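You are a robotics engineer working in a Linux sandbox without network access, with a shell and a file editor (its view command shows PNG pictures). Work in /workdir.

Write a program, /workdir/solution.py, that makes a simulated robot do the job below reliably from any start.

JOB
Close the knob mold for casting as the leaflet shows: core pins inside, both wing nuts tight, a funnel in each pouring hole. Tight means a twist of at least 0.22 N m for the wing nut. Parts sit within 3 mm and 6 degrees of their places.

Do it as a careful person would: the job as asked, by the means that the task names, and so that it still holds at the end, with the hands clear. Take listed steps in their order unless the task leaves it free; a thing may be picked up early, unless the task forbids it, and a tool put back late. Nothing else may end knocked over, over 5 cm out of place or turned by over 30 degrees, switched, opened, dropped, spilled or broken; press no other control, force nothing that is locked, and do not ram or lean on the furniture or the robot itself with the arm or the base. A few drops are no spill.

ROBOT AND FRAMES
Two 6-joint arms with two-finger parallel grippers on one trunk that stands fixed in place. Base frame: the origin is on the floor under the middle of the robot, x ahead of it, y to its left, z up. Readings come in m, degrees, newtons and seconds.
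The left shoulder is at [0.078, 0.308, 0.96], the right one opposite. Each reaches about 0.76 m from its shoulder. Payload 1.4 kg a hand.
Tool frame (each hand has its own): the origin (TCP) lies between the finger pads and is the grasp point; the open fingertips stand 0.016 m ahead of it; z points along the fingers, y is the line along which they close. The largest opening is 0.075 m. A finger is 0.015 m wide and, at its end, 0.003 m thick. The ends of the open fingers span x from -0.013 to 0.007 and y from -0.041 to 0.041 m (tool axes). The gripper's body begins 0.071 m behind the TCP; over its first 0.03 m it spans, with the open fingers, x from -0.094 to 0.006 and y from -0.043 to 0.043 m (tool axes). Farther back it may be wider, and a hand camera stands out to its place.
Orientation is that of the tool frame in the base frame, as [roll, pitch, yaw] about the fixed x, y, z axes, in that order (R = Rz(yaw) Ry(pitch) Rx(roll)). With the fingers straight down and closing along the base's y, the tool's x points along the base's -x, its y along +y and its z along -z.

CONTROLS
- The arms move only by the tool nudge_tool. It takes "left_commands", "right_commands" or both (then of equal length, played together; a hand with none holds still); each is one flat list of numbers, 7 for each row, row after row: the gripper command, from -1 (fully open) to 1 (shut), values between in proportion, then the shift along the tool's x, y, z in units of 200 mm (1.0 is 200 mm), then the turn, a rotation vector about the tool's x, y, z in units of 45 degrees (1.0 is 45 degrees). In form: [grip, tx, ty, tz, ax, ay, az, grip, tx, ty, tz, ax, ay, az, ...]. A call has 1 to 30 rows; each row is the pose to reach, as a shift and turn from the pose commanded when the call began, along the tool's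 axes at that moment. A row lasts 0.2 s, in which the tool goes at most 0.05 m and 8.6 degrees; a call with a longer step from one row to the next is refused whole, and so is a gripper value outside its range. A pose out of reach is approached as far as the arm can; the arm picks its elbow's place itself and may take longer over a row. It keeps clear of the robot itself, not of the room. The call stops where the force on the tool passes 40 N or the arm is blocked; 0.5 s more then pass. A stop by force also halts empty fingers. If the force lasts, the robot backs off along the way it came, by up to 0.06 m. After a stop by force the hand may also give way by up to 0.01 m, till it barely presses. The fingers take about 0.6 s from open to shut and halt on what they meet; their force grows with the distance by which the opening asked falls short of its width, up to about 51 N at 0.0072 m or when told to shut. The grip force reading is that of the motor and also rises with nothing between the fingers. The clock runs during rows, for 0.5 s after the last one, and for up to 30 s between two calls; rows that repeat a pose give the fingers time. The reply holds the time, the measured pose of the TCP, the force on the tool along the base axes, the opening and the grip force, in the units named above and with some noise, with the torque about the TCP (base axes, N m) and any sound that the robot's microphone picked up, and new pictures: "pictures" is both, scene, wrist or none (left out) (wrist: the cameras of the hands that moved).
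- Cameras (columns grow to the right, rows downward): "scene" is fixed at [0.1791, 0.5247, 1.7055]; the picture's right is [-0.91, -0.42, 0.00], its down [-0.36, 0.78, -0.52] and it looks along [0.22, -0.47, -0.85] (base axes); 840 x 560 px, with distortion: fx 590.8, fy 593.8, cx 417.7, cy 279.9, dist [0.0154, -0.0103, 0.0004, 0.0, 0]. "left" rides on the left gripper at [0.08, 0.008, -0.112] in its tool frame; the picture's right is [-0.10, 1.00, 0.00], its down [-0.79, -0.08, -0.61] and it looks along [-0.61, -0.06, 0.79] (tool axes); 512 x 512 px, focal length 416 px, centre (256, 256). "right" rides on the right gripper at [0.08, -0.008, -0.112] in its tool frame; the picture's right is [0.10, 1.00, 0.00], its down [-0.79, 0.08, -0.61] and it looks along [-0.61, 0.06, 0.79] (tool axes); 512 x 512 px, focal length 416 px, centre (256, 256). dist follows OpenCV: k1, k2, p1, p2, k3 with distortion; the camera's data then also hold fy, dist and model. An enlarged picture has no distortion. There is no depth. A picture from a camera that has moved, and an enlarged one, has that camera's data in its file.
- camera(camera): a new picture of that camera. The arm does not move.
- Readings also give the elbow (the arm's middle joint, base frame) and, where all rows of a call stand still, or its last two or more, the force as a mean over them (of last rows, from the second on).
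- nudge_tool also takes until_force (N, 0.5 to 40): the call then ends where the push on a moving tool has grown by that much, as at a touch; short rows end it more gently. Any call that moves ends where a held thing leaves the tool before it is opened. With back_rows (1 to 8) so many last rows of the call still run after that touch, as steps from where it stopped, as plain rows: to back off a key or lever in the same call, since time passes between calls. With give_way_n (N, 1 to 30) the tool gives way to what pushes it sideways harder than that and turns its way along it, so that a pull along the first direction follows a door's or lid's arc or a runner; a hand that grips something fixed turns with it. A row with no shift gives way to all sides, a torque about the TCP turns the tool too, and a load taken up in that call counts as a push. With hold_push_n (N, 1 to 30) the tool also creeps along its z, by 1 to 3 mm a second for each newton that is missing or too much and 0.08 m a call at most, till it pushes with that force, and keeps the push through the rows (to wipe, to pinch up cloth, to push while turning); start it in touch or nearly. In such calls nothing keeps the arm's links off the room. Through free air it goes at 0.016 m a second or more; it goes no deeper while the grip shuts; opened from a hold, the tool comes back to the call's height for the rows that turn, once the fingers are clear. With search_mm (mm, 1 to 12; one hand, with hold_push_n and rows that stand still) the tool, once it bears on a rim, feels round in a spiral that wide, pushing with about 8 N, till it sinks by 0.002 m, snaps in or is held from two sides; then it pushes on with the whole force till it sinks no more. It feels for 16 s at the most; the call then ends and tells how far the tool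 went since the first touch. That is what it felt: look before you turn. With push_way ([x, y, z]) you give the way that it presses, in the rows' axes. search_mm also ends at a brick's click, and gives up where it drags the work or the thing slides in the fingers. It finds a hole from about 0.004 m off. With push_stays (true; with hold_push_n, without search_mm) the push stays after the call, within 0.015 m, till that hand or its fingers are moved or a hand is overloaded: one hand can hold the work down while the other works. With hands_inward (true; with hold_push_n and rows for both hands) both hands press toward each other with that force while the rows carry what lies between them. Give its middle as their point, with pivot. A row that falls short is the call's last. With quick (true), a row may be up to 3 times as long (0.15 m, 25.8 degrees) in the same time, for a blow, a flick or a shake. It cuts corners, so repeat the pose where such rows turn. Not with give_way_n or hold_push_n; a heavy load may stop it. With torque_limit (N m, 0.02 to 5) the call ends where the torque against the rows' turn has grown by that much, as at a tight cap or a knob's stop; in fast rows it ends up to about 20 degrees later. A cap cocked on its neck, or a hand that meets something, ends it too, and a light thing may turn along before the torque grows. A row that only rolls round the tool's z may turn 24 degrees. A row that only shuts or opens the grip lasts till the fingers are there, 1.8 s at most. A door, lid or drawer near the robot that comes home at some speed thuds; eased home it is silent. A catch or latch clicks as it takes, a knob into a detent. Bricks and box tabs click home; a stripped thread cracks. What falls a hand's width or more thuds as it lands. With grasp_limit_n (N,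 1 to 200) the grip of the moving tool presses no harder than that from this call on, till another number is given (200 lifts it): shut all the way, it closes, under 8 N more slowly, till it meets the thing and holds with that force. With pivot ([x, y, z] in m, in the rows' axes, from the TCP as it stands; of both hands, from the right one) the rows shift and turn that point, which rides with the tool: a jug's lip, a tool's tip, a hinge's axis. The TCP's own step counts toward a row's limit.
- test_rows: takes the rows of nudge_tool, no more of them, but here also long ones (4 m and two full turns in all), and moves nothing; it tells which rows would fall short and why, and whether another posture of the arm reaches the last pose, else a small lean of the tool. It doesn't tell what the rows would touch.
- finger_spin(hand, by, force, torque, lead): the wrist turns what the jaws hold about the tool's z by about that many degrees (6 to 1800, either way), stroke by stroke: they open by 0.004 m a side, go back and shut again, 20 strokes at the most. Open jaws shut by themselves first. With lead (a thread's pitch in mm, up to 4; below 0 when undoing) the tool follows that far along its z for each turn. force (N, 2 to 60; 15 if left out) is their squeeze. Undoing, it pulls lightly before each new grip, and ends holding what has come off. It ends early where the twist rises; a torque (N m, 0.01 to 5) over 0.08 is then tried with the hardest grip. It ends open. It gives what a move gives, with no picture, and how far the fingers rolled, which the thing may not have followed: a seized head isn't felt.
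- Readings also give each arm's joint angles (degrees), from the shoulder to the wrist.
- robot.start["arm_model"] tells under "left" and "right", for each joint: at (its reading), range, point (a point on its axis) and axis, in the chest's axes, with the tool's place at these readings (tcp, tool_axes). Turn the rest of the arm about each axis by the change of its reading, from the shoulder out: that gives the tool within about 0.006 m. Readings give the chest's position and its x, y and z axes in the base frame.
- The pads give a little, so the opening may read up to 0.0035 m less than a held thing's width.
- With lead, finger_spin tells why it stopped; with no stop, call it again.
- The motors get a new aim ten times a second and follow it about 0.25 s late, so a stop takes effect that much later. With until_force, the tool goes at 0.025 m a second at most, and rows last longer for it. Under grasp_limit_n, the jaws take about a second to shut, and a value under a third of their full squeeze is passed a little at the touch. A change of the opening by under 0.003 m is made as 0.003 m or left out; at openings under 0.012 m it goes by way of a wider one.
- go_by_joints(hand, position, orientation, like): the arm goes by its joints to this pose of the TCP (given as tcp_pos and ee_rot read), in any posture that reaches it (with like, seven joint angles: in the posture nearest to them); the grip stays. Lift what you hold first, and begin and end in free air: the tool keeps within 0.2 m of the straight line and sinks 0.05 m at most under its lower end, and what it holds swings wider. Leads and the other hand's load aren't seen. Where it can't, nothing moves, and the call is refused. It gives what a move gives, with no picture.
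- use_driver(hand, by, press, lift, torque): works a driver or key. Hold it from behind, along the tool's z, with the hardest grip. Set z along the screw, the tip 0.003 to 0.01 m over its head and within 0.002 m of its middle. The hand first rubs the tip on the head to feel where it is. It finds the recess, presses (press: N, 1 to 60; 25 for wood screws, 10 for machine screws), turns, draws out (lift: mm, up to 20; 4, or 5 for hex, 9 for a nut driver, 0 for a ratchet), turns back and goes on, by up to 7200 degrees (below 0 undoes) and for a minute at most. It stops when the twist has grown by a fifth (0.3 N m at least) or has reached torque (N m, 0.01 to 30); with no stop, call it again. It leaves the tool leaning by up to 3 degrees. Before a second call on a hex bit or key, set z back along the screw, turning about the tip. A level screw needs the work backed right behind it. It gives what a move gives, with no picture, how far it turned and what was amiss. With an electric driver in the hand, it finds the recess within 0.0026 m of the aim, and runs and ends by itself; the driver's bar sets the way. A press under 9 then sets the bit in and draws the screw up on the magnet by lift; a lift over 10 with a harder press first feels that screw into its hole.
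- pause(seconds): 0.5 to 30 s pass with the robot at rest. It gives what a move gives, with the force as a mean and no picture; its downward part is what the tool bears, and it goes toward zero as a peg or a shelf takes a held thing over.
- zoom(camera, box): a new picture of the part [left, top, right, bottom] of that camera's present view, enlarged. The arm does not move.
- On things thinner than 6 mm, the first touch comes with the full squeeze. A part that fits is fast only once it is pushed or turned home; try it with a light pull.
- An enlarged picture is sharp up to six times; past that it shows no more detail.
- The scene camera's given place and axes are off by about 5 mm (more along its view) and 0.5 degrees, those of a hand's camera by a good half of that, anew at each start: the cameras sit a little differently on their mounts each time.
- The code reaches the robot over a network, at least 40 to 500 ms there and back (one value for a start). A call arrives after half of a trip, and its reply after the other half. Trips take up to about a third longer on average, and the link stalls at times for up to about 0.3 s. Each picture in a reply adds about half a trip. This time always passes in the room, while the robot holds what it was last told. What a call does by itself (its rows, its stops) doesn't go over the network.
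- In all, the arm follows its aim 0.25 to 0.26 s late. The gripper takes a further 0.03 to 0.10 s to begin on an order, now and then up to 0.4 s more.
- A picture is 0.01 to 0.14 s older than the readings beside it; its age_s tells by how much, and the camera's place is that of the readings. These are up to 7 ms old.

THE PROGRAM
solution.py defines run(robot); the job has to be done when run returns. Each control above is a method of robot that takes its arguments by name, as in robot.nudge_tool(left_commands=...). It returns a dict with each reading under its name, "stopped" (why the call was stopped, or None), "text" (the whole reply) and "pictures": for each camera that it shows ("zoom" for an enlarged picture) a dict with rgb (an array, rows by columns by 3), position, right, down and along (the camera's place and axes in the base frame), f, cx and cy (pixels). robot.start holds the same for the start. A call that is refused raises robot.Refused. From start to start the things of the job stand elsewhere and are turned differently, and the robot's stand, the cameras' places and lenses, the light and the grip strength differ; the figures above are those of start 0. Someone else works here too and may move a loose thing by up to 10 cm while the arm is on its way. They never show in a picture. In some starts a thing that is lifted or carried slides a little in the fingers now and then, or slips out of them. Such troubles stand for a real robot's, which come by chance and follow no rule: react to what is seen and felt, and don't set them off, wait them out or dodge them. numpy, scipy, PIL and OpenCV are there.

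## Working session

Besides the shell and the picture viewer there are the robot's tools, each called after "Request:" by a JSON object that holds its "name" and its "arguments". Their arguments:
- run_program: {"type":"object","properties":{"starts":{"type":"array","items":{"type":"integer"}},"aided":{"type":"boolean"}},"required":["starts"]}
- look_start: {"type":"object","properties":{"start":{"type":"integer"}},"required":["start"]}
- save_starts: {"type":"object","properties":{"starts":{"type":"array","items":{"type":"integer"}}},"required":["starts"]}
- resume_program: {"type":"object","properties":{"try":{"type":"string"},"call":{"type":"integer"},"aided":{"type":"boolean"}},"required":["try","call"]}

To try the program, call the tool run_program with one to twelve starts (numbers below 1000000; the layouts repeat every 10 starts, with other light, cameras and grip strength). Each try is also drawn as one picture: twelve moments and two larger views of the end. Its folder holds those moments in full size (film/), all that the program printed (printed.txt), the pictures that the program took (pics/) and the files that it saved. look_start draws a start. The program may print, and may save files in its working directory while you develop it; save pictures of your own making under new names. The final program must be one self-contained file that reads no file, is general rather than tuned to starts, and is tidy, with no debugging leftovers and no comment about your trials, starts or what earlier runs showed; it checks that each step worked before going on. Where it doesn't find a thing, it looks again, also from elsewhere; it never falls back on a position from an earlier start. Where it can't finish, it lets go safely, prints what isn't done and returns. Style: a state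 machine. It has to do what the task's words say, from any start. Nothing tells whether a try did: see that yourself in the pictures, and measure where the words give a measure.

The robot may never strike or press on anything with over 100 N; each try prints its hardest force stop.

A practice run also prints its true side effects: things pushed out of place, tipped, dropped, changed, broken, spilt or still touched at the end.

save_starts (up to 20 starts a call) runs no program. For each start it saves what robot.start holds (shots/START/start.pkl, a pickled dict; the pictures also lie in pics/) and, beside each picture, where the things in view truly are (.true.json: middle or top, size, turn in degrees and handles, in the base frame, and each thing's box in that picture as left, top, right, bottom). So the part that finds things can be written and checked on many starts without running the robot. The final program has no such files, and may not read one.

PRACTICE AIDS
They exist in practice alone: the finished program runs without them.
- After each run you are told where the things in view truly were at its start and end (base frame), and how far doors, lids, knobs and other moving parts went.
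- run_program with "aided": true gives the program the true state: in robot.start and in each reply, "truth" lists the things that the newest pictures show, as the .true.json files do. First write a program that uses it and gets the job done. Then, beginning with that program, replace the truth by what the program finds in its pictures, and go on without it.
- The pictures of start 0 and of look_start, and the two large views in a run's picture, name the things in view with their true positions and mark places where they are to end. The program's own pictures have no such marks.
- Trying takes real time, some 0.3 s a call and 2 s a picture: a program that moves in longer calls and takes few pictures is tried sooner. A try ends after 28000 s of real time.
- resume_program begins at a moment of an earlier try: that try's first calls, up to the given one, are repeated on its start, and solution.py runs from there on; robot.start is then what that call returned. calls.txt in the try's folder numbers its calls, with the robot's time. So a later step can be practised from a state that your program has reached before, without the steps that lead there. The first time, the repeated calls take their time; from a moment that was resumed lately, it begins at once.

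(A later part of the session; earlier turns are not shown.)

```bash
cd /workdir && ls && wc -l src/*.py && cat mk.sh && cat main.py
```

```text
an1.py
dbg.pkl
dev.py
devkit.py
dims.py
ed.py
fitdims.py
lay.py
lay2.py
layouts.pkl
lg.sh
lgs.sh
m1.py
m10.py
m11.py
m2.py
m3.py
m4.py
m4lib.py
m5.py
m6.py
m6lib.py
m7.py
m8.py
m9.py
m9lib.py
main.py
mk.sh
mlib.py
mont.py
pics
plot.py
pnp.pkl
pnp.py
probe.py
replay.py
rp
runs
shots
sol_044.py
solution.py
src
start0
sv.py
t.py
tfind.py
tfind2.py
tp.py
tplan.py
tplan2.py
v
x_sing.py
   102 src/a_geo.py
   150 src/b_shape.py
   130 src/c_parts.py
   193 src/d_view.py
   145 src/e_kinds.py
    89 src/f_kin.py
   192 src/g_arm.py
    94 src/h_room.py
    92 src/i_plan.py
   286 src/k_cell.py
   188 src/l_find.py
   285 src/n_bench.py
   111 src/p_nuts.py
   199 src/q_job.py
  2256 total
#!/bin/bash
cd /workdir && cat src/[a-y]_*.py devkit.py mlib.py "$@" > solution.py && python3 -c "import solution"
_run=Job.run
def _wrap(name):
    f=getattr(Job,name)
    def g(self):
        save(self,'c%d'%_T['calls']) if name in('do_choose',) and not _T.get('replay') else None
        return f(self)
    setattr(Job,name,g)
_wrap('do_choose')
def run(robot):
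    robot=Spy(robot)
    if RESUME: job=restore(robot,RESUME); job.run(State.CHOOSE)
    else: Job(robot).run()
    note('END')
RESUME=None
```

```bash
cd /workdir && cat src/a_geo.py src/b_shape.py src/c_parts.py
```

```text
from enum import Enum, auto
from functools import lru_cache
from itertools import accumulate, product

import cv2
import numpy as np
from scipy import ndimage
from scipy.spatial import ConvexHull
from scipy.spatial.transform import Rotation

MM = 1e-3
DEG = np.pi / 180
EX, EY, EZ = np.eye(3)


# ---------------------------------------------------------------- frames

def norm(v):
    return float(np.linalg.norm(v))


def unit(v):
    v = np.asarray(v, float)
    return v / np.maximum(np.linalg.norm(v, axis=-1, keepdims=True), 1e-12)


def rot(vector):
    return cv2.Rodrigues(np.asarray(vector, float))[0]


def rotvec(R):
    return Rotation.from_matrix(R).as_rotvec()


def frame(R=None, p=(0, 0, 0)):
    T = np.eye(4)
    if R is not None:
        T[:3, :3] = R
    T[:3, 3] = p
    return T


def shift(x=0.0, y=0.0, z=0.0):
    return frame(None, (x, y, z))


def turn(axis, angle):
    return frame(rot(np.asarray(axis, float) * angle))


def inv(T):
    return frame(T[:3, :3].T, -T[:3, :3].T @ T[:3, 3])


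def apply(T, points):
    return np.asarray(points, float) @ T[:3, :3].T + T[:3, 3]


def moved(T, step):
    """T shifted by step[:3] and turned about its own origin by step[3:], both in the outer axes."""
    return frame(rot(step[3:]) @ T[:3, :3], T[:3, 3] + step[:3])


def gap(A, B):
    """The step that takes B to A."""
    return np.r_[A[:3, 3] - B[:3, 3], rotvec(A[:3, :3] @ B[:3, :3].T)]


def raised(T, dz):
    return shift(z=dz) @ T


def heading(v):
    return float(np.arctan2(v[1], v[0]))


def wrap(angle, period=2 * np.pi):
    return (angle + period / 2) % period - period / 2


def tilt(T):
    return float(np.arccos(np.clip(T[2, 2], -1, 1)))


def aligning(a, b):
    """The smallest rotation that takes direction a to direction b."""
    axis = np.cross(a, b)
    return rot(unit(axis) * np.arctan2(norm(axis), np.dot(a, b)))


def tool_turn(yaw, pitch=0.0, roll=0.0):
    """The tool pointing down, leant by pitch toward its camera's far side and by roll sideways (degrees)."""
    return turn(EZ, yaw * DEG) @ turn(EY, -pitch * DEG) @ turn(EX, roll * DEG) @ turn(EY, np.pi)


def levelled(T):
    return frame(aligning(T[:3, 2], EZ) @ T[:3, :3], T[:3, 3])


def flat(T):
    """Where a pose lies and how it is turned, seen from above."""
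    return frame(rot(EZ * wrap(heading(T[:3, 0]), np.pi)), (*T[:2, 3], 0))


# ---------------------------------------------------------------- shapes

class Hull:
    """A convex solid, as its corners and its bounding planes."""

    def __init__(self, corners):
        hull = ConvexHull(corners)
        self.corners = np.asarray(corners, float)[hull.vertices]
        self.planes = np.unique(np.round(hull.equations, 7), axis=0)
        self.centre = self.corners.mean(0)
        self.radius = float(np.linalg.norm(self.corners - self.centre, axis=1).max())

    def distance(self, points):
        """A lower bound of each point's distance from the solid; below zero inside it."""
        return (points @ self.planes[:, :3].T + self.planes[:, 3]).max(-1)

    def hides(self, eye, points, grow):
        """Whether the solid, grown by a margin, lies between the eye and each point."""
        start = self.planes[:, :3] @ eye + self.planes[:, 3] - grow
        slope = (points - eye) @ self.planes[:, :3].T
        slope = np.where(np.abs(slope) < 1e-12, 1e-12, slope)
        t = -start / slope
        enter = np.where(slope < 0, t, 0).max(1)
        leave = np.where(slope > 0, t, 1).min(1)
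        return enter < np.minimum(leave, 1)


class Shape:
    """What a camera can see of a thing (edges, outlines of round bodies) and the solids it is made of.

    All building methods take millimetres."""

    def __init__(self, spacing=2.0):
        self.spacing = spacing
        self.edges = np.zeros((0, 13))    # point, tangent, normals of the two faces, weight
        self.cones = []
        self.hulls = []

    def _add(self, points, tangents, first, second, weight):
        columns = np.broadcast_arrays(points * MM, unit(tangents), unit(first), unit(second))
        self.edges = np.vstack([self.edges, np.c_[np.hstack(columns), np.full(len(points), weight)]])

    def line(self, a, b, first, second, weight=1.0):
        a, b = np.array(a, float), np.array(b, float)
        count = max(2, int(norm(b - a) / self.spacing))
        along = (np.arange(count)[:, None] + 0.5) / count
        self._add(a + along * (b - a), b - a, first, second, weight)
        return self

    def ring(self, x, y, z, radius, first=(0, 1), second=(0, 1), weight=1.0):
        """A level circle; the normals of its two faces are given as (outward, upward)."""
        count = max(20, int(2 * np.pi * radius / min(self.spacing, 1.5)))
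        a = np.arange(count) * 2 * np.pi / count
        out = np.c_[np.cos(a), np.sin(a), 0 * a]
        self._add((x, y, z) + radius * out, np.cross(EZ, out), first[0] * out + first[1] * EZ,
                  second[0] * out + second[1] * EZ, weight)
        return self

    def solid(self, corners):
        self.hulls.append(Hull(np.asarray(corners, float) * MM))
        return self

    def prism(self, outline, low, high, foot=0.5, weight=1.0):
        """An upright prism over a convex, counter-clockwise outline."""
        outline = np.array(outline, float)
        sides = np.roll(outline, -1, 0) - outline
        normals = np.c_[sides[:, 1], -sides[:, 0], np.zeros(len(sides))]
        for i, (a, side) in enumerate(zip(outline, sides)):
            self.line((*a, high), (*(a + side), high), normals[i], EZ, weight)
            self.line((*a, low), (*a, high), normals[i], normals[i - 1], weight * 0.5)
            if foot:
                self.line((*a, low), (*(a + side), low), normals[i], -EZ, weight * foot)
        return self.solid([(*a, z) for a in outline for z in (low, high)])

    def box(self, length, width, low, high, x=0.0, y=0.0, foot=0.5, weight=1.0):
        signs = np.array([(-1, -1), (1, -1), (1, 1), (-1, 1)])
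        return self.prism((x, y) + signs * (length / 2, width / 2), low, high, foot, weight)

    def lathe(self, profile, x=0.0, y=0.0, rings=None, weight=1.0):
        """A round body from its (radius, height) profile, bottom to top; rings weighs each circle."""
        profile = np.array(profile, float)
        steps = np.diff(profile, axis=0)
        normals = np.vstack([(0, -1), np.c_[steps[:, 1], -steps[:, 0]], (0, 1)])
        a = np.arange(16) * np.pi / 8
        for i, (r, z) in enumerate(profile):
            if rings is None or rings[i]:
                self.ring(x, y, z, r, normals[i], normals[i + 1], weight * (1 if rings is None else rings[i]))
        for (r0, z0), (r1, z1) in zip(profile, profile[1:]):
            if z1 - z0 > 0.1:
                self.solid([(x + r * np.cos(t), y + r * np.sin(t), z) for t in a for r, z in ((r0, z0), (r1, z1))])
            if z1 - z0 > 2:
                count = max(2, int((z1 - z0) / min(self.spacing, 1.5)))
                self.cones.append((np.eye(4), np.array([x, y, r0, z0, r1, z1]) * MM, count, weight))
        return self

    def join(self, other, T):
        """Take in another shape that stands at T."""
        e = other.edges
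        turned = [e[:, i:i + 3] @ T[:3, :3].T for i in (3, 6, 9)]
        self.edges = np.vstack([self.edges, np.c_[apply(T, e[:, :3]), np.hstack(turned), e[:, 12]]])
        self.cones += [(T @ F, *rest) for F, *rest in other.cones]
        self.hulls += [Hull(apply(T, hull.corners)) for hull in other.hulls]
        return self

    def squeezed(self, factor):
        """A copy that is narrower along y."""
        other = Shape()
        other.edges = self.edges * np.r_[1, factor, np.ones(11)]
        other.cones = [(F, size * (1, factor, 1, 1, 1, 1), *rest) for F, size, *rest in self.cones]
        other.hulls = [Hull(hull.corners * (1, factor, 1)) for hull in self.hulls]
        return other

    def corners(self):
        return np.vstack([hull.corners for hull in self.hulls])

    def hides(self, eye, points, grow):
        hidden = np.zeros(len(points), bool)
        rays = unit(points - eye)
        for hull in self.hulls:
            off = np.linalg.norm(np.cross(rays, hull.centre - eye), axis=1)
            near = (off < hull.radius + 2 * abs(grow)) & ~hidden
            if near.any():
                hidden[near] = hull.hides(eye, points[near], grow)
        return hidden

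    def contour(self, eye):
        """Points, tangents and weights of all the lines seen from a place in the shape's frame."""
        e = self.edges
        to_eye = unit(eye - e[:, :3])
        first, second = (e[:, 6:9] * to_eye).sum(1), (e[:, 9:12] * to_eye).sum(1)
        seen = np.maximum(first, second) > 0.08
        points, tangents, weights = [e[seen, :3]], [e[seen, 3:6]], [e[seen, 12]]
        for F, (x, y, r0, z0, r1, z1), count, weight in self.cones:
            local = apply(inv(F), eye) - (x, y, 0)
            reach = r0 + (r1 - r0) * (local[2] - z0) / (z1 - z0)
            if abs(reach) >= norm(local[:2]):
                continue
            along = (np.arange(count)[:, None] + 0.5) / count
            for sign in (1, -1):
                angle = heading(local) + sign * np.arccos(reach / norm(local[:2]))
                out = np.array([np.cos(angle), np.sin(angle), 0])
                a, b = apply(F, [(x, y, z0) + r0 * out, (x, y, z1) + r1 * out])
                points.append(a + along * (b - a))
                tangents.append(np.tile(unit(b - a), (count, 1)))
                weights.append(np.full(count, weight))
        points, tangents, weights = np.vstack(points), np.vstack(tangents), np.concatenate(weights)
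        seen = ~self.hides(eye, points + 0.3 * MM * unit(eye - points), -0.15 * MM)
        return points[seen], tangents[seen], weights[seen]


# ---------------------------------------------------------------- the parts (millimetres; origin under the middle)

TABLE_Z, MAT_Z, STAND_X, STAND_Z = 0.740, 0.751, 0.16, 0.84
BASE_TOP, POCKET_FLOOR, STUD_TOP, STUD_X = 19.2, 15.0, 88.2, 82.0
PINK_TOP, TEAL_TOP, PLATE_TOP, CAVITY_X = 23.6, 27.9, 10.0, 24.0


def stud_shape():
    return Shape(0.7).lathe([(3.8, STUD_TOP - 11), (3.8, STUD_TOP - 1), (2.95, STUD_TOP)], rings=(0, 0.5, 1))


def base_shape():
    shape = Shape(3).box(210, 89.8, 3.5, BASE_TOP, foot=0.15)
    rim = [(-56, -29), (56, -29), (56, 29), (-56, 29)]
    for a, b in zip(rim, rim[1:] + rim[:1]):
        shape.line((*a, BASE_TOP), (*b, BASE_TOP), EZ, EZ)
    for x in (-STUD_X, STUD_X):
        shape.lathe([(3.8, BASE_TOP + 6.5), (3.8, STUD_TOP - 1), (2.95, STUD_TOP)], x, rings=(0, 0, 1))
        shape.solid([(x + 7.5 * np.cos(a), 7.5 * np.sin(a), z) for a in np.arange(8) * np.pi / 4
                     for z in (BASE_TOP, BASE_TOP + 6.5)])
    return shape


def pink_shape():
    shape = Shape(2).box(109.9, 55.8, 0, PINK_TOP)
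    for x in (-1, 1):
        shape.ring(x * CAVITY_X, 0, PINK_TOP, 12.1)
        for y in (-1, 1):
            shape.lathe([(4.6, PINK_TOP), (2.5, PINK_TOP + 5.3)], 46 * x, 19 * y, weight=0.5)
    return shape


def teal_shape():
    shape = Shape(2).box(109.9, 55.8, 0, TEAL_TOP)
    return shape.ring(-CAVITY_X, 0, TEAL_TOP, 5.75).ring(CAVITY_X, 0, TEAL_TOP, 5.75)


def plate_shape():
    shape = Shape(3).box(200, 50, 0, PLATE_TOP)
    for x in (-1, 1):
        shape.ring(x * CAVITY_X, 0, PLATE_TOP, 5.8).ring(x * STUD_X, 0, PLATE_TOP, 4.9)
    return shape


def pin_shape():
    profile = [(3.2, 0), (4, 0.8), (4, 10.4), (6, 10.4), (6, 28.4), (4.55, 30)]
    return Shape(0.8).lathe(profile, rings=(0.7, 0, 0, 1, 0.6, 0.6))


def funnel_shape():
    profile = [(4.2, 0), (4.95, 0.8), (4.95, 17), (7.85, 17), (17, 33), (17, 45)]
    return Shape(1.2).lathe(profile, rings=(0.7, 0, 0, 0.7, 0.1, 1)).ring(0, 0, 45, 15.3)


def nut_shape():
    shape = Shape(1).lathe([(8.3, 0), (8.3, 10.5)]).ring(0, 0, 10.5, 4.2).ring(0, 0, 0, 4.2, (0, -1), (0, -1))
    outline = [(6.2, 10.5), (7.8, 2.1), (12, 3.3), (21, 12.2), (22, 19.3), (18.2, 23), (11.3, 21.2)]
    wing = Shape(1).prism(outline, -1.8, 1.8, foot=1)
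    for angle in (0, np.pi):
        shape.join(wing, turn(EZ, angle) @ turn(EX, np.pi / 2))
    return shape


def board_shape():
    """The work board with its two racks and the plate's rests; the origin is the middle of its mat."""
    shape = Shape(5).solid([(x, y, z) for x in (-160, 160) for y in (-330, 330) for z in (-11, 0)])
    mat = [(-159, -329), (159, -329), (159, 329), (-159, 329)]
    for a, b in zip(mat, mat[1:] + mat[:1]):
        shape.line((*a, 0), (*b, 0), EZ, EZ)
    shape.spacing = 3
    shape.box(110, 35, 0, 18.5, -65, -270).ring(-30, -270, 18.5, 5.8).ring(-100, -270, 18.5, 5.8)
    shape.box(100, 28, 0, 10.5, -80, 160).ring(-50, 160, 10.5, 4.8).ring(-110, 160, 10.5, 4.8)
    return shape.box(70, 10, 0, 10, 100, -135, foot=0).box(70, 10, 0, 10, 100, -245, foot=0)


def leaflet_shape():
    """The leaflet on its prop, with some room at its sides; the origin is the middle of its lower edge."""
    return Shape().solid([(x, y, z) for x, z in ((0, 0), (193, 0), (134, 265)) for y in (-235, 235)])


# ---------------------------------------------------------------- the gripper (millimetres, tool frame)

def finger_lines(opening):
    """The fingers' outlines as the hand's own camera sees them."""
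    shape = Shape(1.5)
    inner = np.array([(5.5, 0, 14.5), (-5.6, 0, 14), (-18.7, 0.3, 0.5), (-51.1, 2.4, -36.5)])
    outer = np.array([(5.5, 2.9, 14.5), (8.2, 6.2, -15.7), (9.1, 17.3, -43.5)])
    for side in (-1, 1):
        near, far = ((line + (0, opening / MM / 2, 0)) * (1, side, 1) for line in (inner, outer))
        for a, b in zip(near, near[1:]):
            shape.line(a, b, -side * EY, -side * EY)
        for a, b in zip(far, far[1:]):
            shape.line(a, b, EX, EX)
        shape.line(near[0], far[0], EX, EX, 3)
    return shape


FINGER_CUTS = [(16, -6, 6, 3), (0, -19, 7, 4.6), (-16, -33, 8.2, 6.3), (-44, -58, 9, 17.5), (-66, -94, 9, 25)]


def gripper_solids(opening):
    """The fingers, from their cuts (z, least x, most x, thickness), and the gripper's body."""
    shape = Shape()
    half = opening / MM / 2
    for side in (-1, 1):
        for cuts in zip(FINGER_CUTS, FINGER_CUTS[1:]):
            shape.solid([(x, side * (half + y), z) for z, *ends, thick in cuts for x in ends for y in (0, thick)])
    wide = max(48, half + 25)
    return shape.solid([(x, y, z) for x in (-94, 8) for y in (-wide, wide) for z in (-64, -100)])


@lru_cache(maxsize=64)
def gripper_points(opening):
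    """Points on the skin of the fingers, the gripper, its camera and the wrist."""
    half = opening / MM / 2
    points = []
    depths, least, most, thick = np.array(FINGER_CUTS[::-1], float).T
    for z in (15, 10, 4, -3, -10, -18, -26, -34, -42, -50, -58, -66):
        a, b, t = (np.interp(z, depths, column) for column in (least, most, thick))
        points += [(x, side * (half + y), z) for x in np.linspace(a, b, int((b - a) / 8) + 2)
                   for y in (0, t) for side in (-1, 1)]
    for xs, ys, zs in (((-94, 8), (-50, 50), (-66, -102)), ((-78, -10), (-34, 34), (-102, -215)),
                       ((8, 66), (-12, 12), (-106, -145)), ((66, 98), (-22, 22), (-98, -132))):
        grid = np.stack(np.meshgrid(*(np.linspace(a, b, int(abs(b - a) / 11) + 2) for a, b in (xs, ys, zs))), -1)
        skin = np.ones(grid.shape[:3], bool)
        skin[1:-1, 1:-1, 1:] = False
        points += list(grid[skin])
    return np.array(points) * MM
```

```bash
cd /workdir && cat src/d_view.py src/e_kinds.py src/f_kin.py
```

```text
# ---------------------------------------------------------------- pictures and edge fitting

class View:
    """One picture, the pose of its camera, and the things known to stand in the way."""

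    def __init__(self, picture, pose):
        self.rgb = np.ascontiguousarray(picture['rgb'][..., :3])
        self.f = np.array([picture['f'], picture.get('fy', picture['f'])], float)
        self.centre = np.array([picture['cx'], picture['cy']], float) - 0.5
        if picture.get('dist') is not None:
            K = np.array([[self.f[0], 0, self.centre[0]], [0, self.f[1], self.centre[1]], [0, 0, 1]])
            self.rgb = cv2.undistort(self.rgb, K, np.array(picture['dist'], float))
        self.pose = pose
        self.size = np.array(self.rgb.shape[1::-1])
        self.screens = []
        self.smooth = cv2.GaussianBlur(self.rgb.astype(np.float32), (0, 0), 0.8)
        self._maps = {}

    def local(self, points):
        return (np.asarray(points, float) - self.pose[:3, 3]) @ self.pose[:3, :3]

    def project(self, points):
        c = self.local(points)
        return c[..., :2] / np.maximum(c[..., 2:], 1e-3) * self.f + self.centre

    def ray(self, pixels):
        flat = (np.asarray(pixels, float) - self.centre) / self.f
        return np.concatenate([flat, np.ones_like(flat[..., :1])], -1) @ self.pose[:3, :3].T

    def on_level(self, pixels, z):
        ray = self.ray(pixels)
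        return self.pose[:3, 3] + ray * (z - self.pose[2, 3]) / np.minimum(ray[..., 2:], -1e-3)

    def scale(self, point):
        """Pixels to the metre at a point."""
        return self.f[0] / max(self.local(point)[2], 0.02)

    def shows(self, points, own=None, border=3):
        """Which points lie in the picture with no known thing (but their own) in front of them."""
        pixels = self.project(points)
        seen = ((pixels > border) & (pixels < self.size - 1 - border)).all(1) & (self.local(points)[:, 2] > 0.02)
        for name, shape, T, grow in self.screens:
            if name != own and seen.any():
                back = inv(T)
                seen[seen] = ~shape.hides(apply(back, self.pose[:3, 3]), apply(back, points[seen]), grow)
        return seen

    def visible(self, shape, T, own=None):
        points, tangents, weights = shape.contour(apply(inv(T), self.pose[:3, 3]))
        seen = self.shows(apply(T, points), own)
        return points[seen], tangents[seen], weights[seen]

    def normals(self, points, tangents):
        """The pixels of points on lines, and the lines' normals in the picture."""
        pixels = self.project(points)
        along = unit(self.project(points + 0.1 * MM * tangents) - pixels)
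        return pixels, np.stack([-along[..., 1], along[..., 0]], -1)

    def sample(self, pixels):
        pixels = pixels.astype(np.float32)
        return cv2.remap(self.smooth, pixels[..., 0], pixels[..., 1], cv2.INTER_LINEAR, borderMode=cv2.BORDER_REPLICATE)

    def steps(self, pixels, normals, reach):
        """How sharply the colour changes at each pixel's distance along the normals."""
        offsets = np.arange(-reach - 1, reach + 2, dtype=float)
        across = np.c_[normals[:, 1], -normals[:, 0]]
        line = pixels[:, None] + offsets[None, :, None] * normals[:, None]
        colour = sum(self.sample(line + side * across[:, None]) for side in (-1.5, 0, 1.5)) / 3
        change = (colour[:, 2:] - colour[:, :-2]) / 2
        level = colour[:, 1:-1].mean(-1)
        return np.linalg.norm(change, axis=-1) * np.sqrt(128 / (level + 20))

    def edges_near(self, pixels, normals, reach):
        """For each pixel, the distance along its normal to the likeliest edge, and that edge's strength."""
        span = int(np.ceil(reach)) + 1
        strength = self.steps(pixels, normals, span)
        left, middle, right = strength[:, :-2], strength[:, 1:-1], strength[:, 2:]
        offsets = np.arange(-span + 1, span)
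        merit = np.where((middle >= left) & (middle > right), middle / (middle + 2 * EDGE_STEP), 0)
        best = (merit * np.exp(-0.5 * (offsets / (0.8 * reach)) ** 2)).argmax(1)
        rows = np.arange(len(pixels))
        a, b, c = left[rows, best], middle[rows, best], right[rows, best]
        found = merit[rows, best] > 0
        fine = np.where(found, 0.5 * (a - c) / np.minimum(a - 2 * b + c, -1e-6), 0)
        return offsets[best] + fine, np.where(found, b, 0)

    def edge_maps(self, cell):
        """Edge strength (0 to 1) for eight directions, at one value per cell of pixels."""
        if cell not in self._maps:
            small = cv2.resize(self.smooth, None, fx=1 / cell, fy=1 / cell, interpolation=cv2.INTER_AREA)
            gain = np.sqrt(128 / (small.mean(-1) + 20)) / 8
            gx, gy = cv2.Sobel(small, -1, 1, 0), cv2.Sobel(small, -1, 0, 1)
            across = np.float32([np.linalg.norm(gx * np.cos(a) + gy * np.sin(a), axis=-1) * gain
                                 for a in np.arange(8) * np.pi / 8])
            strength = np.maximum(across - np.roll(across, 4, 0), 0)
            self._maps[cell] = np.array([cv2.GaussianBlur(s / (s + 2 * EDGE_STEP), (0, 0), 0.6) for s in strength])
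        return self._maps[cell]


EDGE_STEP = 4.0     # a colour step per pixel that counts as a fair edge


def edge_terms(view, shape, T, reach, own=None):
    """Misses (pixels) of the shape's lines at T, their slopes against a step of T, weights and strengths."""
    points, tangents, weights = view.visible(shape, T, own)
    if len(points) < 4:
        return np.zeros(0), np.zeros((0, 6)), np.zeros(0), np.zeros(0)
    world = apply(T, points)
    pixels, normals = view.normals(world, tangents @ T[:3, :3].T)
    miss, strength = view.edges_near(pixels, normals, reach)
    c = view.local(world)
    scaled = normals * view.f
    slope = np.c_[scaled / c[:, 2:], -(scaled * c[:, :2]).sum(1) / c[:, 2] ** 2] @ view.pose[:3, :3].T
    return miss, np.c_[slope, np.cross(world - T[:3, 3], slope)], weights, strength


def spread(position, angle, axes=None):
    """A prior on a pose, from standard deviations in mm and degrees along the given axes."""
    sigma = np.r_[np.broadcast_to(position, 3) * MM, np.broadcast_to(angle, 3) * DEG]
    B = np.kron(np.eye(2), np.eye(3) if axes is None else axes)
    return B @ np.diag(sigma ** -2.0) @ B.T


class Fit:
    """A pose fitted to edges, the share of its lines that were found, and how many points of them are in view."""

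    def __init__(self, pose, support, count):
        self.pose, self.support, self.count = pose, support, count


def best_of(fits):
    return max(fits, key=lambda fit: fit.support * fit.count / (fit.count + 10), default=Fit(np.eye(4), 0.0, 0))


def fit_pose(views, shape, start, prior, reach=3 * MM, own=None, expected=None):
    """Move a shape from its start until its lines lie on the pictures' edges."""
    T = start
    expected = start if expected is None else expected
    for stage in (1, 1, 0.7, 0.5, 0.35, 0.25, 0.15, 0, 0):
        rows = []
        for view in views:
            pixels = float(np.clip(stage * reach * view.scale(T[:3, 3]), 2.5, 60))
            miss, slope, weights, strength = edge_terms(view, shape, T, pixels, own)
            rows.append((miss, slope, weights, strength, np.full(len(miss), pixels)))
        miss, slope, weights, strength, pixels = (np.concatenate(column) for column in zip(*rows))
        if len(miss) < 8:
            return Fit(T, 0.0, len(miss))
        step = np.zeros(6)
        noise = np.maximum(0.3 * pixels, 1.0)
        for _ in range(3):
            left = (miss - slope @ step) / np.maximum(0.3 * pixels, 0.6)
            w = weights * strength ** 2 / (strength ** 2 + EDGE_STEP ** 2) / (1 + left ** 2) ** 2 / noise ** 2
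            information = slope.T @ (slope * w[:, None])
            step = np.linalg.solve(information + prior, slope.T @ (w * miss) + prior @ gap(expected, T))
        T = moved(T, step)
    found = (np.abs(miss - slope @ step) < 1.3) & (strength > 0.6 * EDGE_STEP)
    return Fit(T, float(weights[found].sum() / weights.sum()), len(miss))


def search_pose(view, shape, poses, radius, own=None, level=True, keep=1):
    """The best of some poses, each slid about by up to a radius (on a level, or across the view)."""
    scale = view.scale(poses[0][:3, 3])
    cell = int(np.clip(round(radius * scale / 18), 2, 6))
    span = int(np.clip(radius * scale / cell, 1, 40))
    maps = np.pad(view.edge_maps(cell), ((0, 0), (span, span), (span, span)), constant_values=0.1)
    windows = np.lib.stride_tricks.sliding_window_view(maps, (2 * span + 1,) * 2, axis=(1, 2))
    dv, du = np.mgrid[-span:span + 1, -span:span + 1]
    favour = 1 - 0.1 * (du ** 2 + dv ** 2) / span ** 2
    results = []
    for T in poses:
        points, tangents, weights = shape.contour(apply(inv(T), view.pose[:3, 3]))
        every = len(points) // 250 + 1
        world, tangents, weights = apply(T, points[::every]), tangents[::every], weights[::every]
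        seen = view.shows(world, own)
        if seen.sum() < 12:
            continue
        full = 0.7 * weights[seen].sum() + 0.3 * weights.sum() + 5
        world, weights = world[seen], weights[seen]
        pixels, normals = view.normals(world, tangents[seen] @ T[:3, :3].T)
        u, v = np.minimum((pixels + 0.5) // cell, np.array(windows.shape[2:0:-1]) - 1).astype(int).T
        way = np.round(np.arctan2(normals[:, 1], normals[:, 0]) * 8 / np.pi).astype(int) % 8
        score = np.tensordot(weights, windows[way, v, u], 1) / full * favour
        best = np.unravel_index(score.argmax(), score.shape)
        middle = world.mean(0)
        pixel = view.project(middle) + cell * np.array([du[best], dv[best]])
        if level:
            there = view.on_level(pixel, middle[2])
        else:
            there = view.pose[:3, 3] + unit(view.ray(pixel)) * norm(middle - view.pose[:3, 3])
        results.append((float(score[best]), shift(*(there - middle)) @ T))
    return sorted(results, key=lambda result: -result[0])[:keep]


# ---------------------------------------------------------------- how each kind of part is held and how it rests

class Grasp:
    """The tool's pose in a part's frame, the part's width there, and how far to open for it.

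    Only a final grasp may take the part to its seat. In a rough one the part turns as it likes; that needs a
    given direction of the part to point up."""

    def __init__(self, pose, width, opening, cost=0.0, final=True, up=None):
        self.pose, self.width, self.opening, self.cost, self.final = pose, width, opening, cost, final
        self.rough, self.up = up is not None, up

    def holds(self, opening):
        return 4 * MM < opening < self.opening - 4 * MM if self.rough else abs(opening - self.width) < 4.5 * MM


class Kind:
    """A kind of part: its shape, the turns that leave it unchanged, its grasps and its ways of resting."""

    def __init__(self, name, shape, twins):
        self.name, self.shape = name, shape
        self.twins = np.array([turn(EZ, 2 * np.pi * i / twins) for i in range(twins)])
        self.round = twins > 2
        self.corners = shape.corners()
        self.middle = (self.corners.min(0) + self.corners.max(0)) / 2
        self.small = np.ptp(self.corners, axis=0).max() < 0.06
        self.grasps, self.rests, self.seats, self.entry = [], [], [], 0.0
        self.proof, self.hues, self.saturations, self.slants = 0.75, (0, 360), (0, 1), (0,)

    def _offer(self, grasp):
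        points = apply(grasp.pose, gripper_points(grasp.opening))
        if min(hull.distance(points).min() for hull in self.shape.hulls) > 2 * MM:
            self.grasps.append(grasp)

    def pinched(self, closing, height, width, depths, pitches, final=70):
        """Add grasps that close along an axis at a height, with the fingertips so deep past that point.

        Those pitched by more than final degrees only serve to move the part elsewhere."""
        down = frame(np.column_stack([np.cross(closing, -EZ), closing, -EZ]), (0, 0, height * MM))
        for depth, pitch, (spare, cost) in product(depths, pitches, ((14, 0), (7, 3))):
            pose = down @ turn(EY, -pitch * DEG) @ shift(z=(depth - 14.5) * MM)
            self._offer(Grasp(pose, width * MM, (width + spare) * MM, cost + 0.25 * (max(depths) - depth),
                              abs(pitch) <= final))
        return self

    def clasped(self, width, floors, offsets):
        """Add grasps across a block, with the lowest fingertip at a floor; rolled ones reach farther."""
        tips = np.array([(x, y, 15) for x in (-6, 6) for y in (-40, 40)]) * MM
        pitches, rolls = (*range(-30, 20, 10), *range(20, 51, 5)), range(-21, 22, 7)
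        for (rank, floor), pitch, roll, x in product(enumerate(floors), pitches, rolls, offsets):
            pose = turn(EY, np.pi - pitch * DEG) @ turn(EX, roll * DEG) @ shift(z=-7 * MM)
            pose = shift(x * MM, 0, (floor - min(0.35 * abs(roll), 4.5)) * MM - apply(pose, tips)[:, 2].min()) @ pose
            self._offer(Grasp(pose, width * MM, 0.075, 1.5 * rank + abs(roll) / 5 + 3 * abs(x) / max(offsets)))
        return self

    def scooped(self, slant, floor):
        """Add rough grasps from all sides for the part lying at a slant, with the fingertips at a floor."""
        rest = self.flattest(self.grounded(slant))
        corners = apply(rest, self.corners)
        for yaw, pitch in product(range(0, 360, 15), (-20, 0, 20, 30, 35, 40, 45)):
            width = 2 * np.abs(corners @ tool_turn(yaw)[:3, 1]).max()
            pose = shift(z=(floor + abs(pitch) / 15) * MM) @ tool_turn(yaw, pitch) @ shift(z=-14.5 * MM)
            self._offer(Grasp(inv(rest) @ pose, width, 0.008 * np.ceil(width / 0.008 + 1), 5, False, rest[2, :3]))
        return self

    def flattest(self, T):
        """The pose of a lying part that is free to roll, rolled so that the axis it is pinched along is level."""
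        if not self.small or not 25 * DEG < tilt(T) < 155 * DEG:
            return T
        side, axis = unit(np.cross(EZ, T[:3, 2])), T[:3, 2]
        pinched = frame(np.column_stack([np.cross(side, axis), side, axis]), T[:3, 3])
        return pinched if self.round else pinched @ turn(EZ, np.pi / 2)

    def equals(self, T):
        """All the poses that a part at T could be taken to have."""
        flat = self.flattest(T)
        if self.round:
            return flat @ (self.twins if flat is T else self.twins[::12])
        rolled = abs(T[2, 0] - flat[2, 0]) > np.sin(6 * DEG)
        return np.vstack([P @ self.twins for P in ((flat, T) if rolled else (flat,))])

    def grounded(self, angle):
        """The pose of the part, turned about its x axis, with its lowest point on the origin's level."""
        T = turn(EX, angle * DEG)
        middle = apply(T, self.middle)
        return shift(-middle[0], -middle[1], -apply(T, self.corners)[:, 2].min()) @ T

    def rests_at(self, angle, put=None):
        """Add a way of resting, and the slants at which the part may be let go to end that way."""
        self.rests.append((self.grounded(angle), [self.grounded(a) for a in put or (angle,)]))
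        return self

    def looks(self, hues, saturations):
        self.hues, self.saturations = hues, saturations

    def lies(self, slants, proof):
        """Note the slants at which the part may be found, and how much of its lines must be seen to believe in it."""
        self.slants, self.proof = slants, proof

    def tinted(self, rgb):
        """Which pixels have the part's colour."""
        hue, saturation, value = cv2.split(cv2.cvtColor(rgb / np.float32(255), cv2.COLOR_RGB2HSV))
        return ((hue - self.hues[0]) % 360 <= self.hues[1] - self.hues[0]) & (value > 0.12) \
            & (saturation >= self.saturations[0]) & (saturation <= self.saturations[1])

    def lying(self, spot):
        """Poses, finely enough spaced for a search, in which the part may lie on a spot."""
        poses = []
        for slant in self.slants:
            span = 360 if slant % 180 else 1 if self.round else 180
            poses += [shift(*spot) @ turn(EZ, yaw * DEG) @ self.grounded(slant)
                      for yaw in range(0, span, 12 if self.small else 4)]
        return poses

    def goes_to(self, offsets, height, entry):
        """Note the part's places on the base, and how far above them it meets what guides it."""
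        self.seats, self.entry = [shift(x * MM, 0, height * MM) for x in offsets], entry * MM
        return self


PINK = Kind('pink mold half', pink_shape(), 2).clasped(56, [7], (0, -22, 22, -43, 43)).rests_at(0)
TEAL = Kind('teal mold half', teal_shape(), 2).clasped(56, [6], (0, -22, 22, -43, 43)).rests_at(0)
PLATE = Kind('clamp plate', plate_shape(), 2).clasped(50, [-4, 1], (0, -35, 35)).rests_at(0)
PIN = Kind('core pin', pin_shape(), 24).pinched(EY, 23.5, 12, [4, 2, 0.5], range(-120, 121, 5)).scooped(90, 3).rests_at(90)
FUNNEL = Kind('funnel', funnel_shape(), 24).pinched(EY, 39, 34, [10], range(-120, 121, 5)).scooped(70, 4).rests_at(70)
NUT = Kind('wing nut', nut_shape(), 2).pinched(EY, 6, 16.6, [4, 1], range(-30, 41, 5)).scooped(90, 3)
NUT.pinched(EX, 17.5, 44, [5, 2], range(-130, 131, 10), final=-1).rests_at(90).rests_at(0, (0, 20, -20))
PINK.goes_to([0], POCKET_FLOOR, 4.2)
PIN.goes_to([-CAVITY_X, CAVITY_X], 22.8, 10.4)
TEAL.goes_to([0], 38.7, 5.4)
PLATE.goes_to([0], 66.7, STUD_TOP - 66.7)
NUT.goes_to([-STUD_X, STUD_X], 84.0, STUD_TOP - 84.0)
FUNNEL.goes_to([-CAVITY_X, CAVITY_X], 59.8, 17.0)
PINK.looks((-65, 8), (0.08, 0.55))
TEAL.looks((150, 195), (0.28, 1))
PLATE.looks((-15, 32), (0.18, 0.7))
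PIN.lies((0, 90, 180), 0.72)
NUT.lies((0, 90, 117), 0.58)
FUNNEL.lies((0, 70, 180), 0.68)
PARTS = [PINK, PIN, TEAL, PLATE, NUT, FUNNEL]      # in the leaflet's order
BASE = Kind('clamp base', base_shape(), 2)
BOARD = Kind('board', board_shape(), 1)
LEAFLET = Kind('leaflet', leaflet_shape(), 1)


# ---------------------------------------------------------------- arm kinematics

class Chain:
    """The six joints of one arm, in radians and in the base frame."""

    USED = [0, 1, 3, 4, 5, 6]

    def __init__(self, start, hand):
        model = start['arm_model'][hand]
        chest = frame(np.array(start['chest axes'], float).T, start['chest position'])
        self.at = np.array(model['at'])[self.USED] * DEG
        self.range = np.array(model['range'])[self.USED] * DEG
        self.points = apply(chest, np.array(model['point'])[self.USED])
        self.axes = unit(np.array(model['axis'])[self.USED] @ chest[:3, :3].T)
        self.twists = np.zeros((6, 4, 4))
        self.twists[:, :3, :3] = np.cross(np.eye(3), self.axes[:, None])
        self.twists[:, :3, 3] = np.cross(self.points, self.axes)
        U, _, V = np.linalg.svd(np.array(model['tool_axes'], float).T)
        self.tool = chest @ frame(U @ V, model['tcp'])
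        foot, shoulder, elbow, wrist = self.points[:4]
        self.foot = np.array([foot[0], foot[1], shoulder[2]])
        self.lead = norm((shoulder - foot)[:2])
        self.upper, self.fore = norm(elbow - shoulder), norm(wrist - elbow)
        cross = self.points[4] + self.axes[4] * np.dot(self.points[5] - self.points[4], self.axes[4])
        self.neck = norm(cross - wrist)
        self.cross = apply(inv(self.tool), cross)
        self.signs = np.array([np.sign(self.axes[0][2]), 1, 1, 1, 0, -np.sign(self.axes[5] @ self.tool[:3, 2])])
        self.signs[4] = np.sign(self.axes[4] @ np.cross(self.tool[:3, 2], self.axes[3]))
        self.zero = np.zeros(6)
        self.zero = wrap(self.at - self.solve(self.tool))

    def links(self, q):
        """How each joint's link has moved from where the model has it."""
        angle = (q - self.at)[..., None, None]
        turns = np.eye(4) + np.sin(angle) * self.twists + (1 - np.cos(angle)) * (self.twists @ self.twists)
        return list(accumulate(np.moveaxis(turns, -3, 0), np.matmul))

    def pose(self, q):
        return self.links(q)[-1] @ self.tool

    def solve(self, T):
        """Joint angles (elbow up) for tool poses; toward a pose out of reach the arm is all but straight."""
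        x, z = T[..., :3, 0], T[..., :3, 2]
        cross = T[..., :3, :3] @ self.cross + T[..., :3, 3] - self.foot
        bearing = np.arctan2(cross[..., 1], cross[..., 0])
        out = np.stack([np.cos(bearing), np.sin(bearing), 0 * bearing], -1)
        side = np.cross(EZ, out)
        lean = np.arcsin(np.clip((z * side).sum(-1), -1, 1))
        dip = np.arctan2((z * out).sum(-1), z[..., 2]) % (2 * np.pi)
        r = (cross * out).sum(-1) - self.neck * np.sin(dip) - self.lead
        h = cross[..., 2] - self.neck * np.cos(dip)
        fold = (r * r + h * h - self.upper ** 2 - self.fore ** 2) / (2 * self.upper * self.fore)
        bend = np.arccos(np.clip(fold, -1, np.cos(8 * DEG)))
        lift = np.arctan2(r, h) - np.arctan2(self.fore * np.sin(bend), self.upper + self.fore * np.cos(bend))
        back = unit(np.cross(side, z))
        roll = np.arctan2((np.cross(x, back) * z).sum(-1), (x * back).sum(-1))
        return np.stack([bearing, lift, bend, dip - lift - bend, lean, roll], -1) * self.signs + self.zero

    def room(self, q):
        """How far (radians) the tightest joint is from its limit; a straight elbow counts as a limit."""
        room = np.minimum(q - self.range[:, 0], self.range[:, 1] - q).min(-1)
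        return np.minimum(room, 0.5 * (q[..., 2] - self.zero[2] - 14 * DEG))

    def clearance(self, q, T):
        """How far the hand's camera, heel and tips stay from the middle line of the arm's own foot and upper arm."""
        bearing, lift = np.moveaxis(((q - self.zero) * self.signs)[..., :2], -1, 0)
        upper = np.stack([np.sin(lift) * np.cos(bearing), np.sin(lift) * np.sin(bearing), np.cos(lift)], -1)
        gaps = []
        for point in ((0.08, 0, -0.112), (-0.08, 0, -0.085), (0, 0, 0)):
            p = T[..., :3, :3] @ point + T[..., :3, 3] - self.foot
            for way, length in ((upper, self.upper), (-EZ, 0.1)):
                along = np.clip((p * way).sum(-1, keepdims=True), 0, length)
                gaps.append(np.linalg.norm(p - along * way, axis=-1))
        return np.min(gaps, axis=0)

    def headroom(self, q, opening):
        """How far the fingers and the gripper's body stay from the zone that the robot keeps clear round its stand."""
        points = [(x * MM, side * (opening / 2 + thick * MM), z * MM, 1)
                  for z, *ends, thick in FINGER_CUTS for x in ends for side in (-1, 1)]
        world = points @ np.swapaxes(self.pose(q), -1, -2)
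        return np.maximum(world[..., 0] - STAND_X - 10 * MM, world[..., 2] - STAND_Z - 28 * MM).min(-1)

    def jacobian(self, q):
        links = np.array(self.links(q))
        T, axes = links[-1] @ self.tool, np.einsum('nij,nj->ni', links[:, :3, :3], self.axes)
        points = np.einsum('nij,nj->ni', links[:, :3, :3], self.points) + links[:, :3, 3]
        return np.vstack([np.cross(axes, T[:3, 3] - points).T, axes.T])
```

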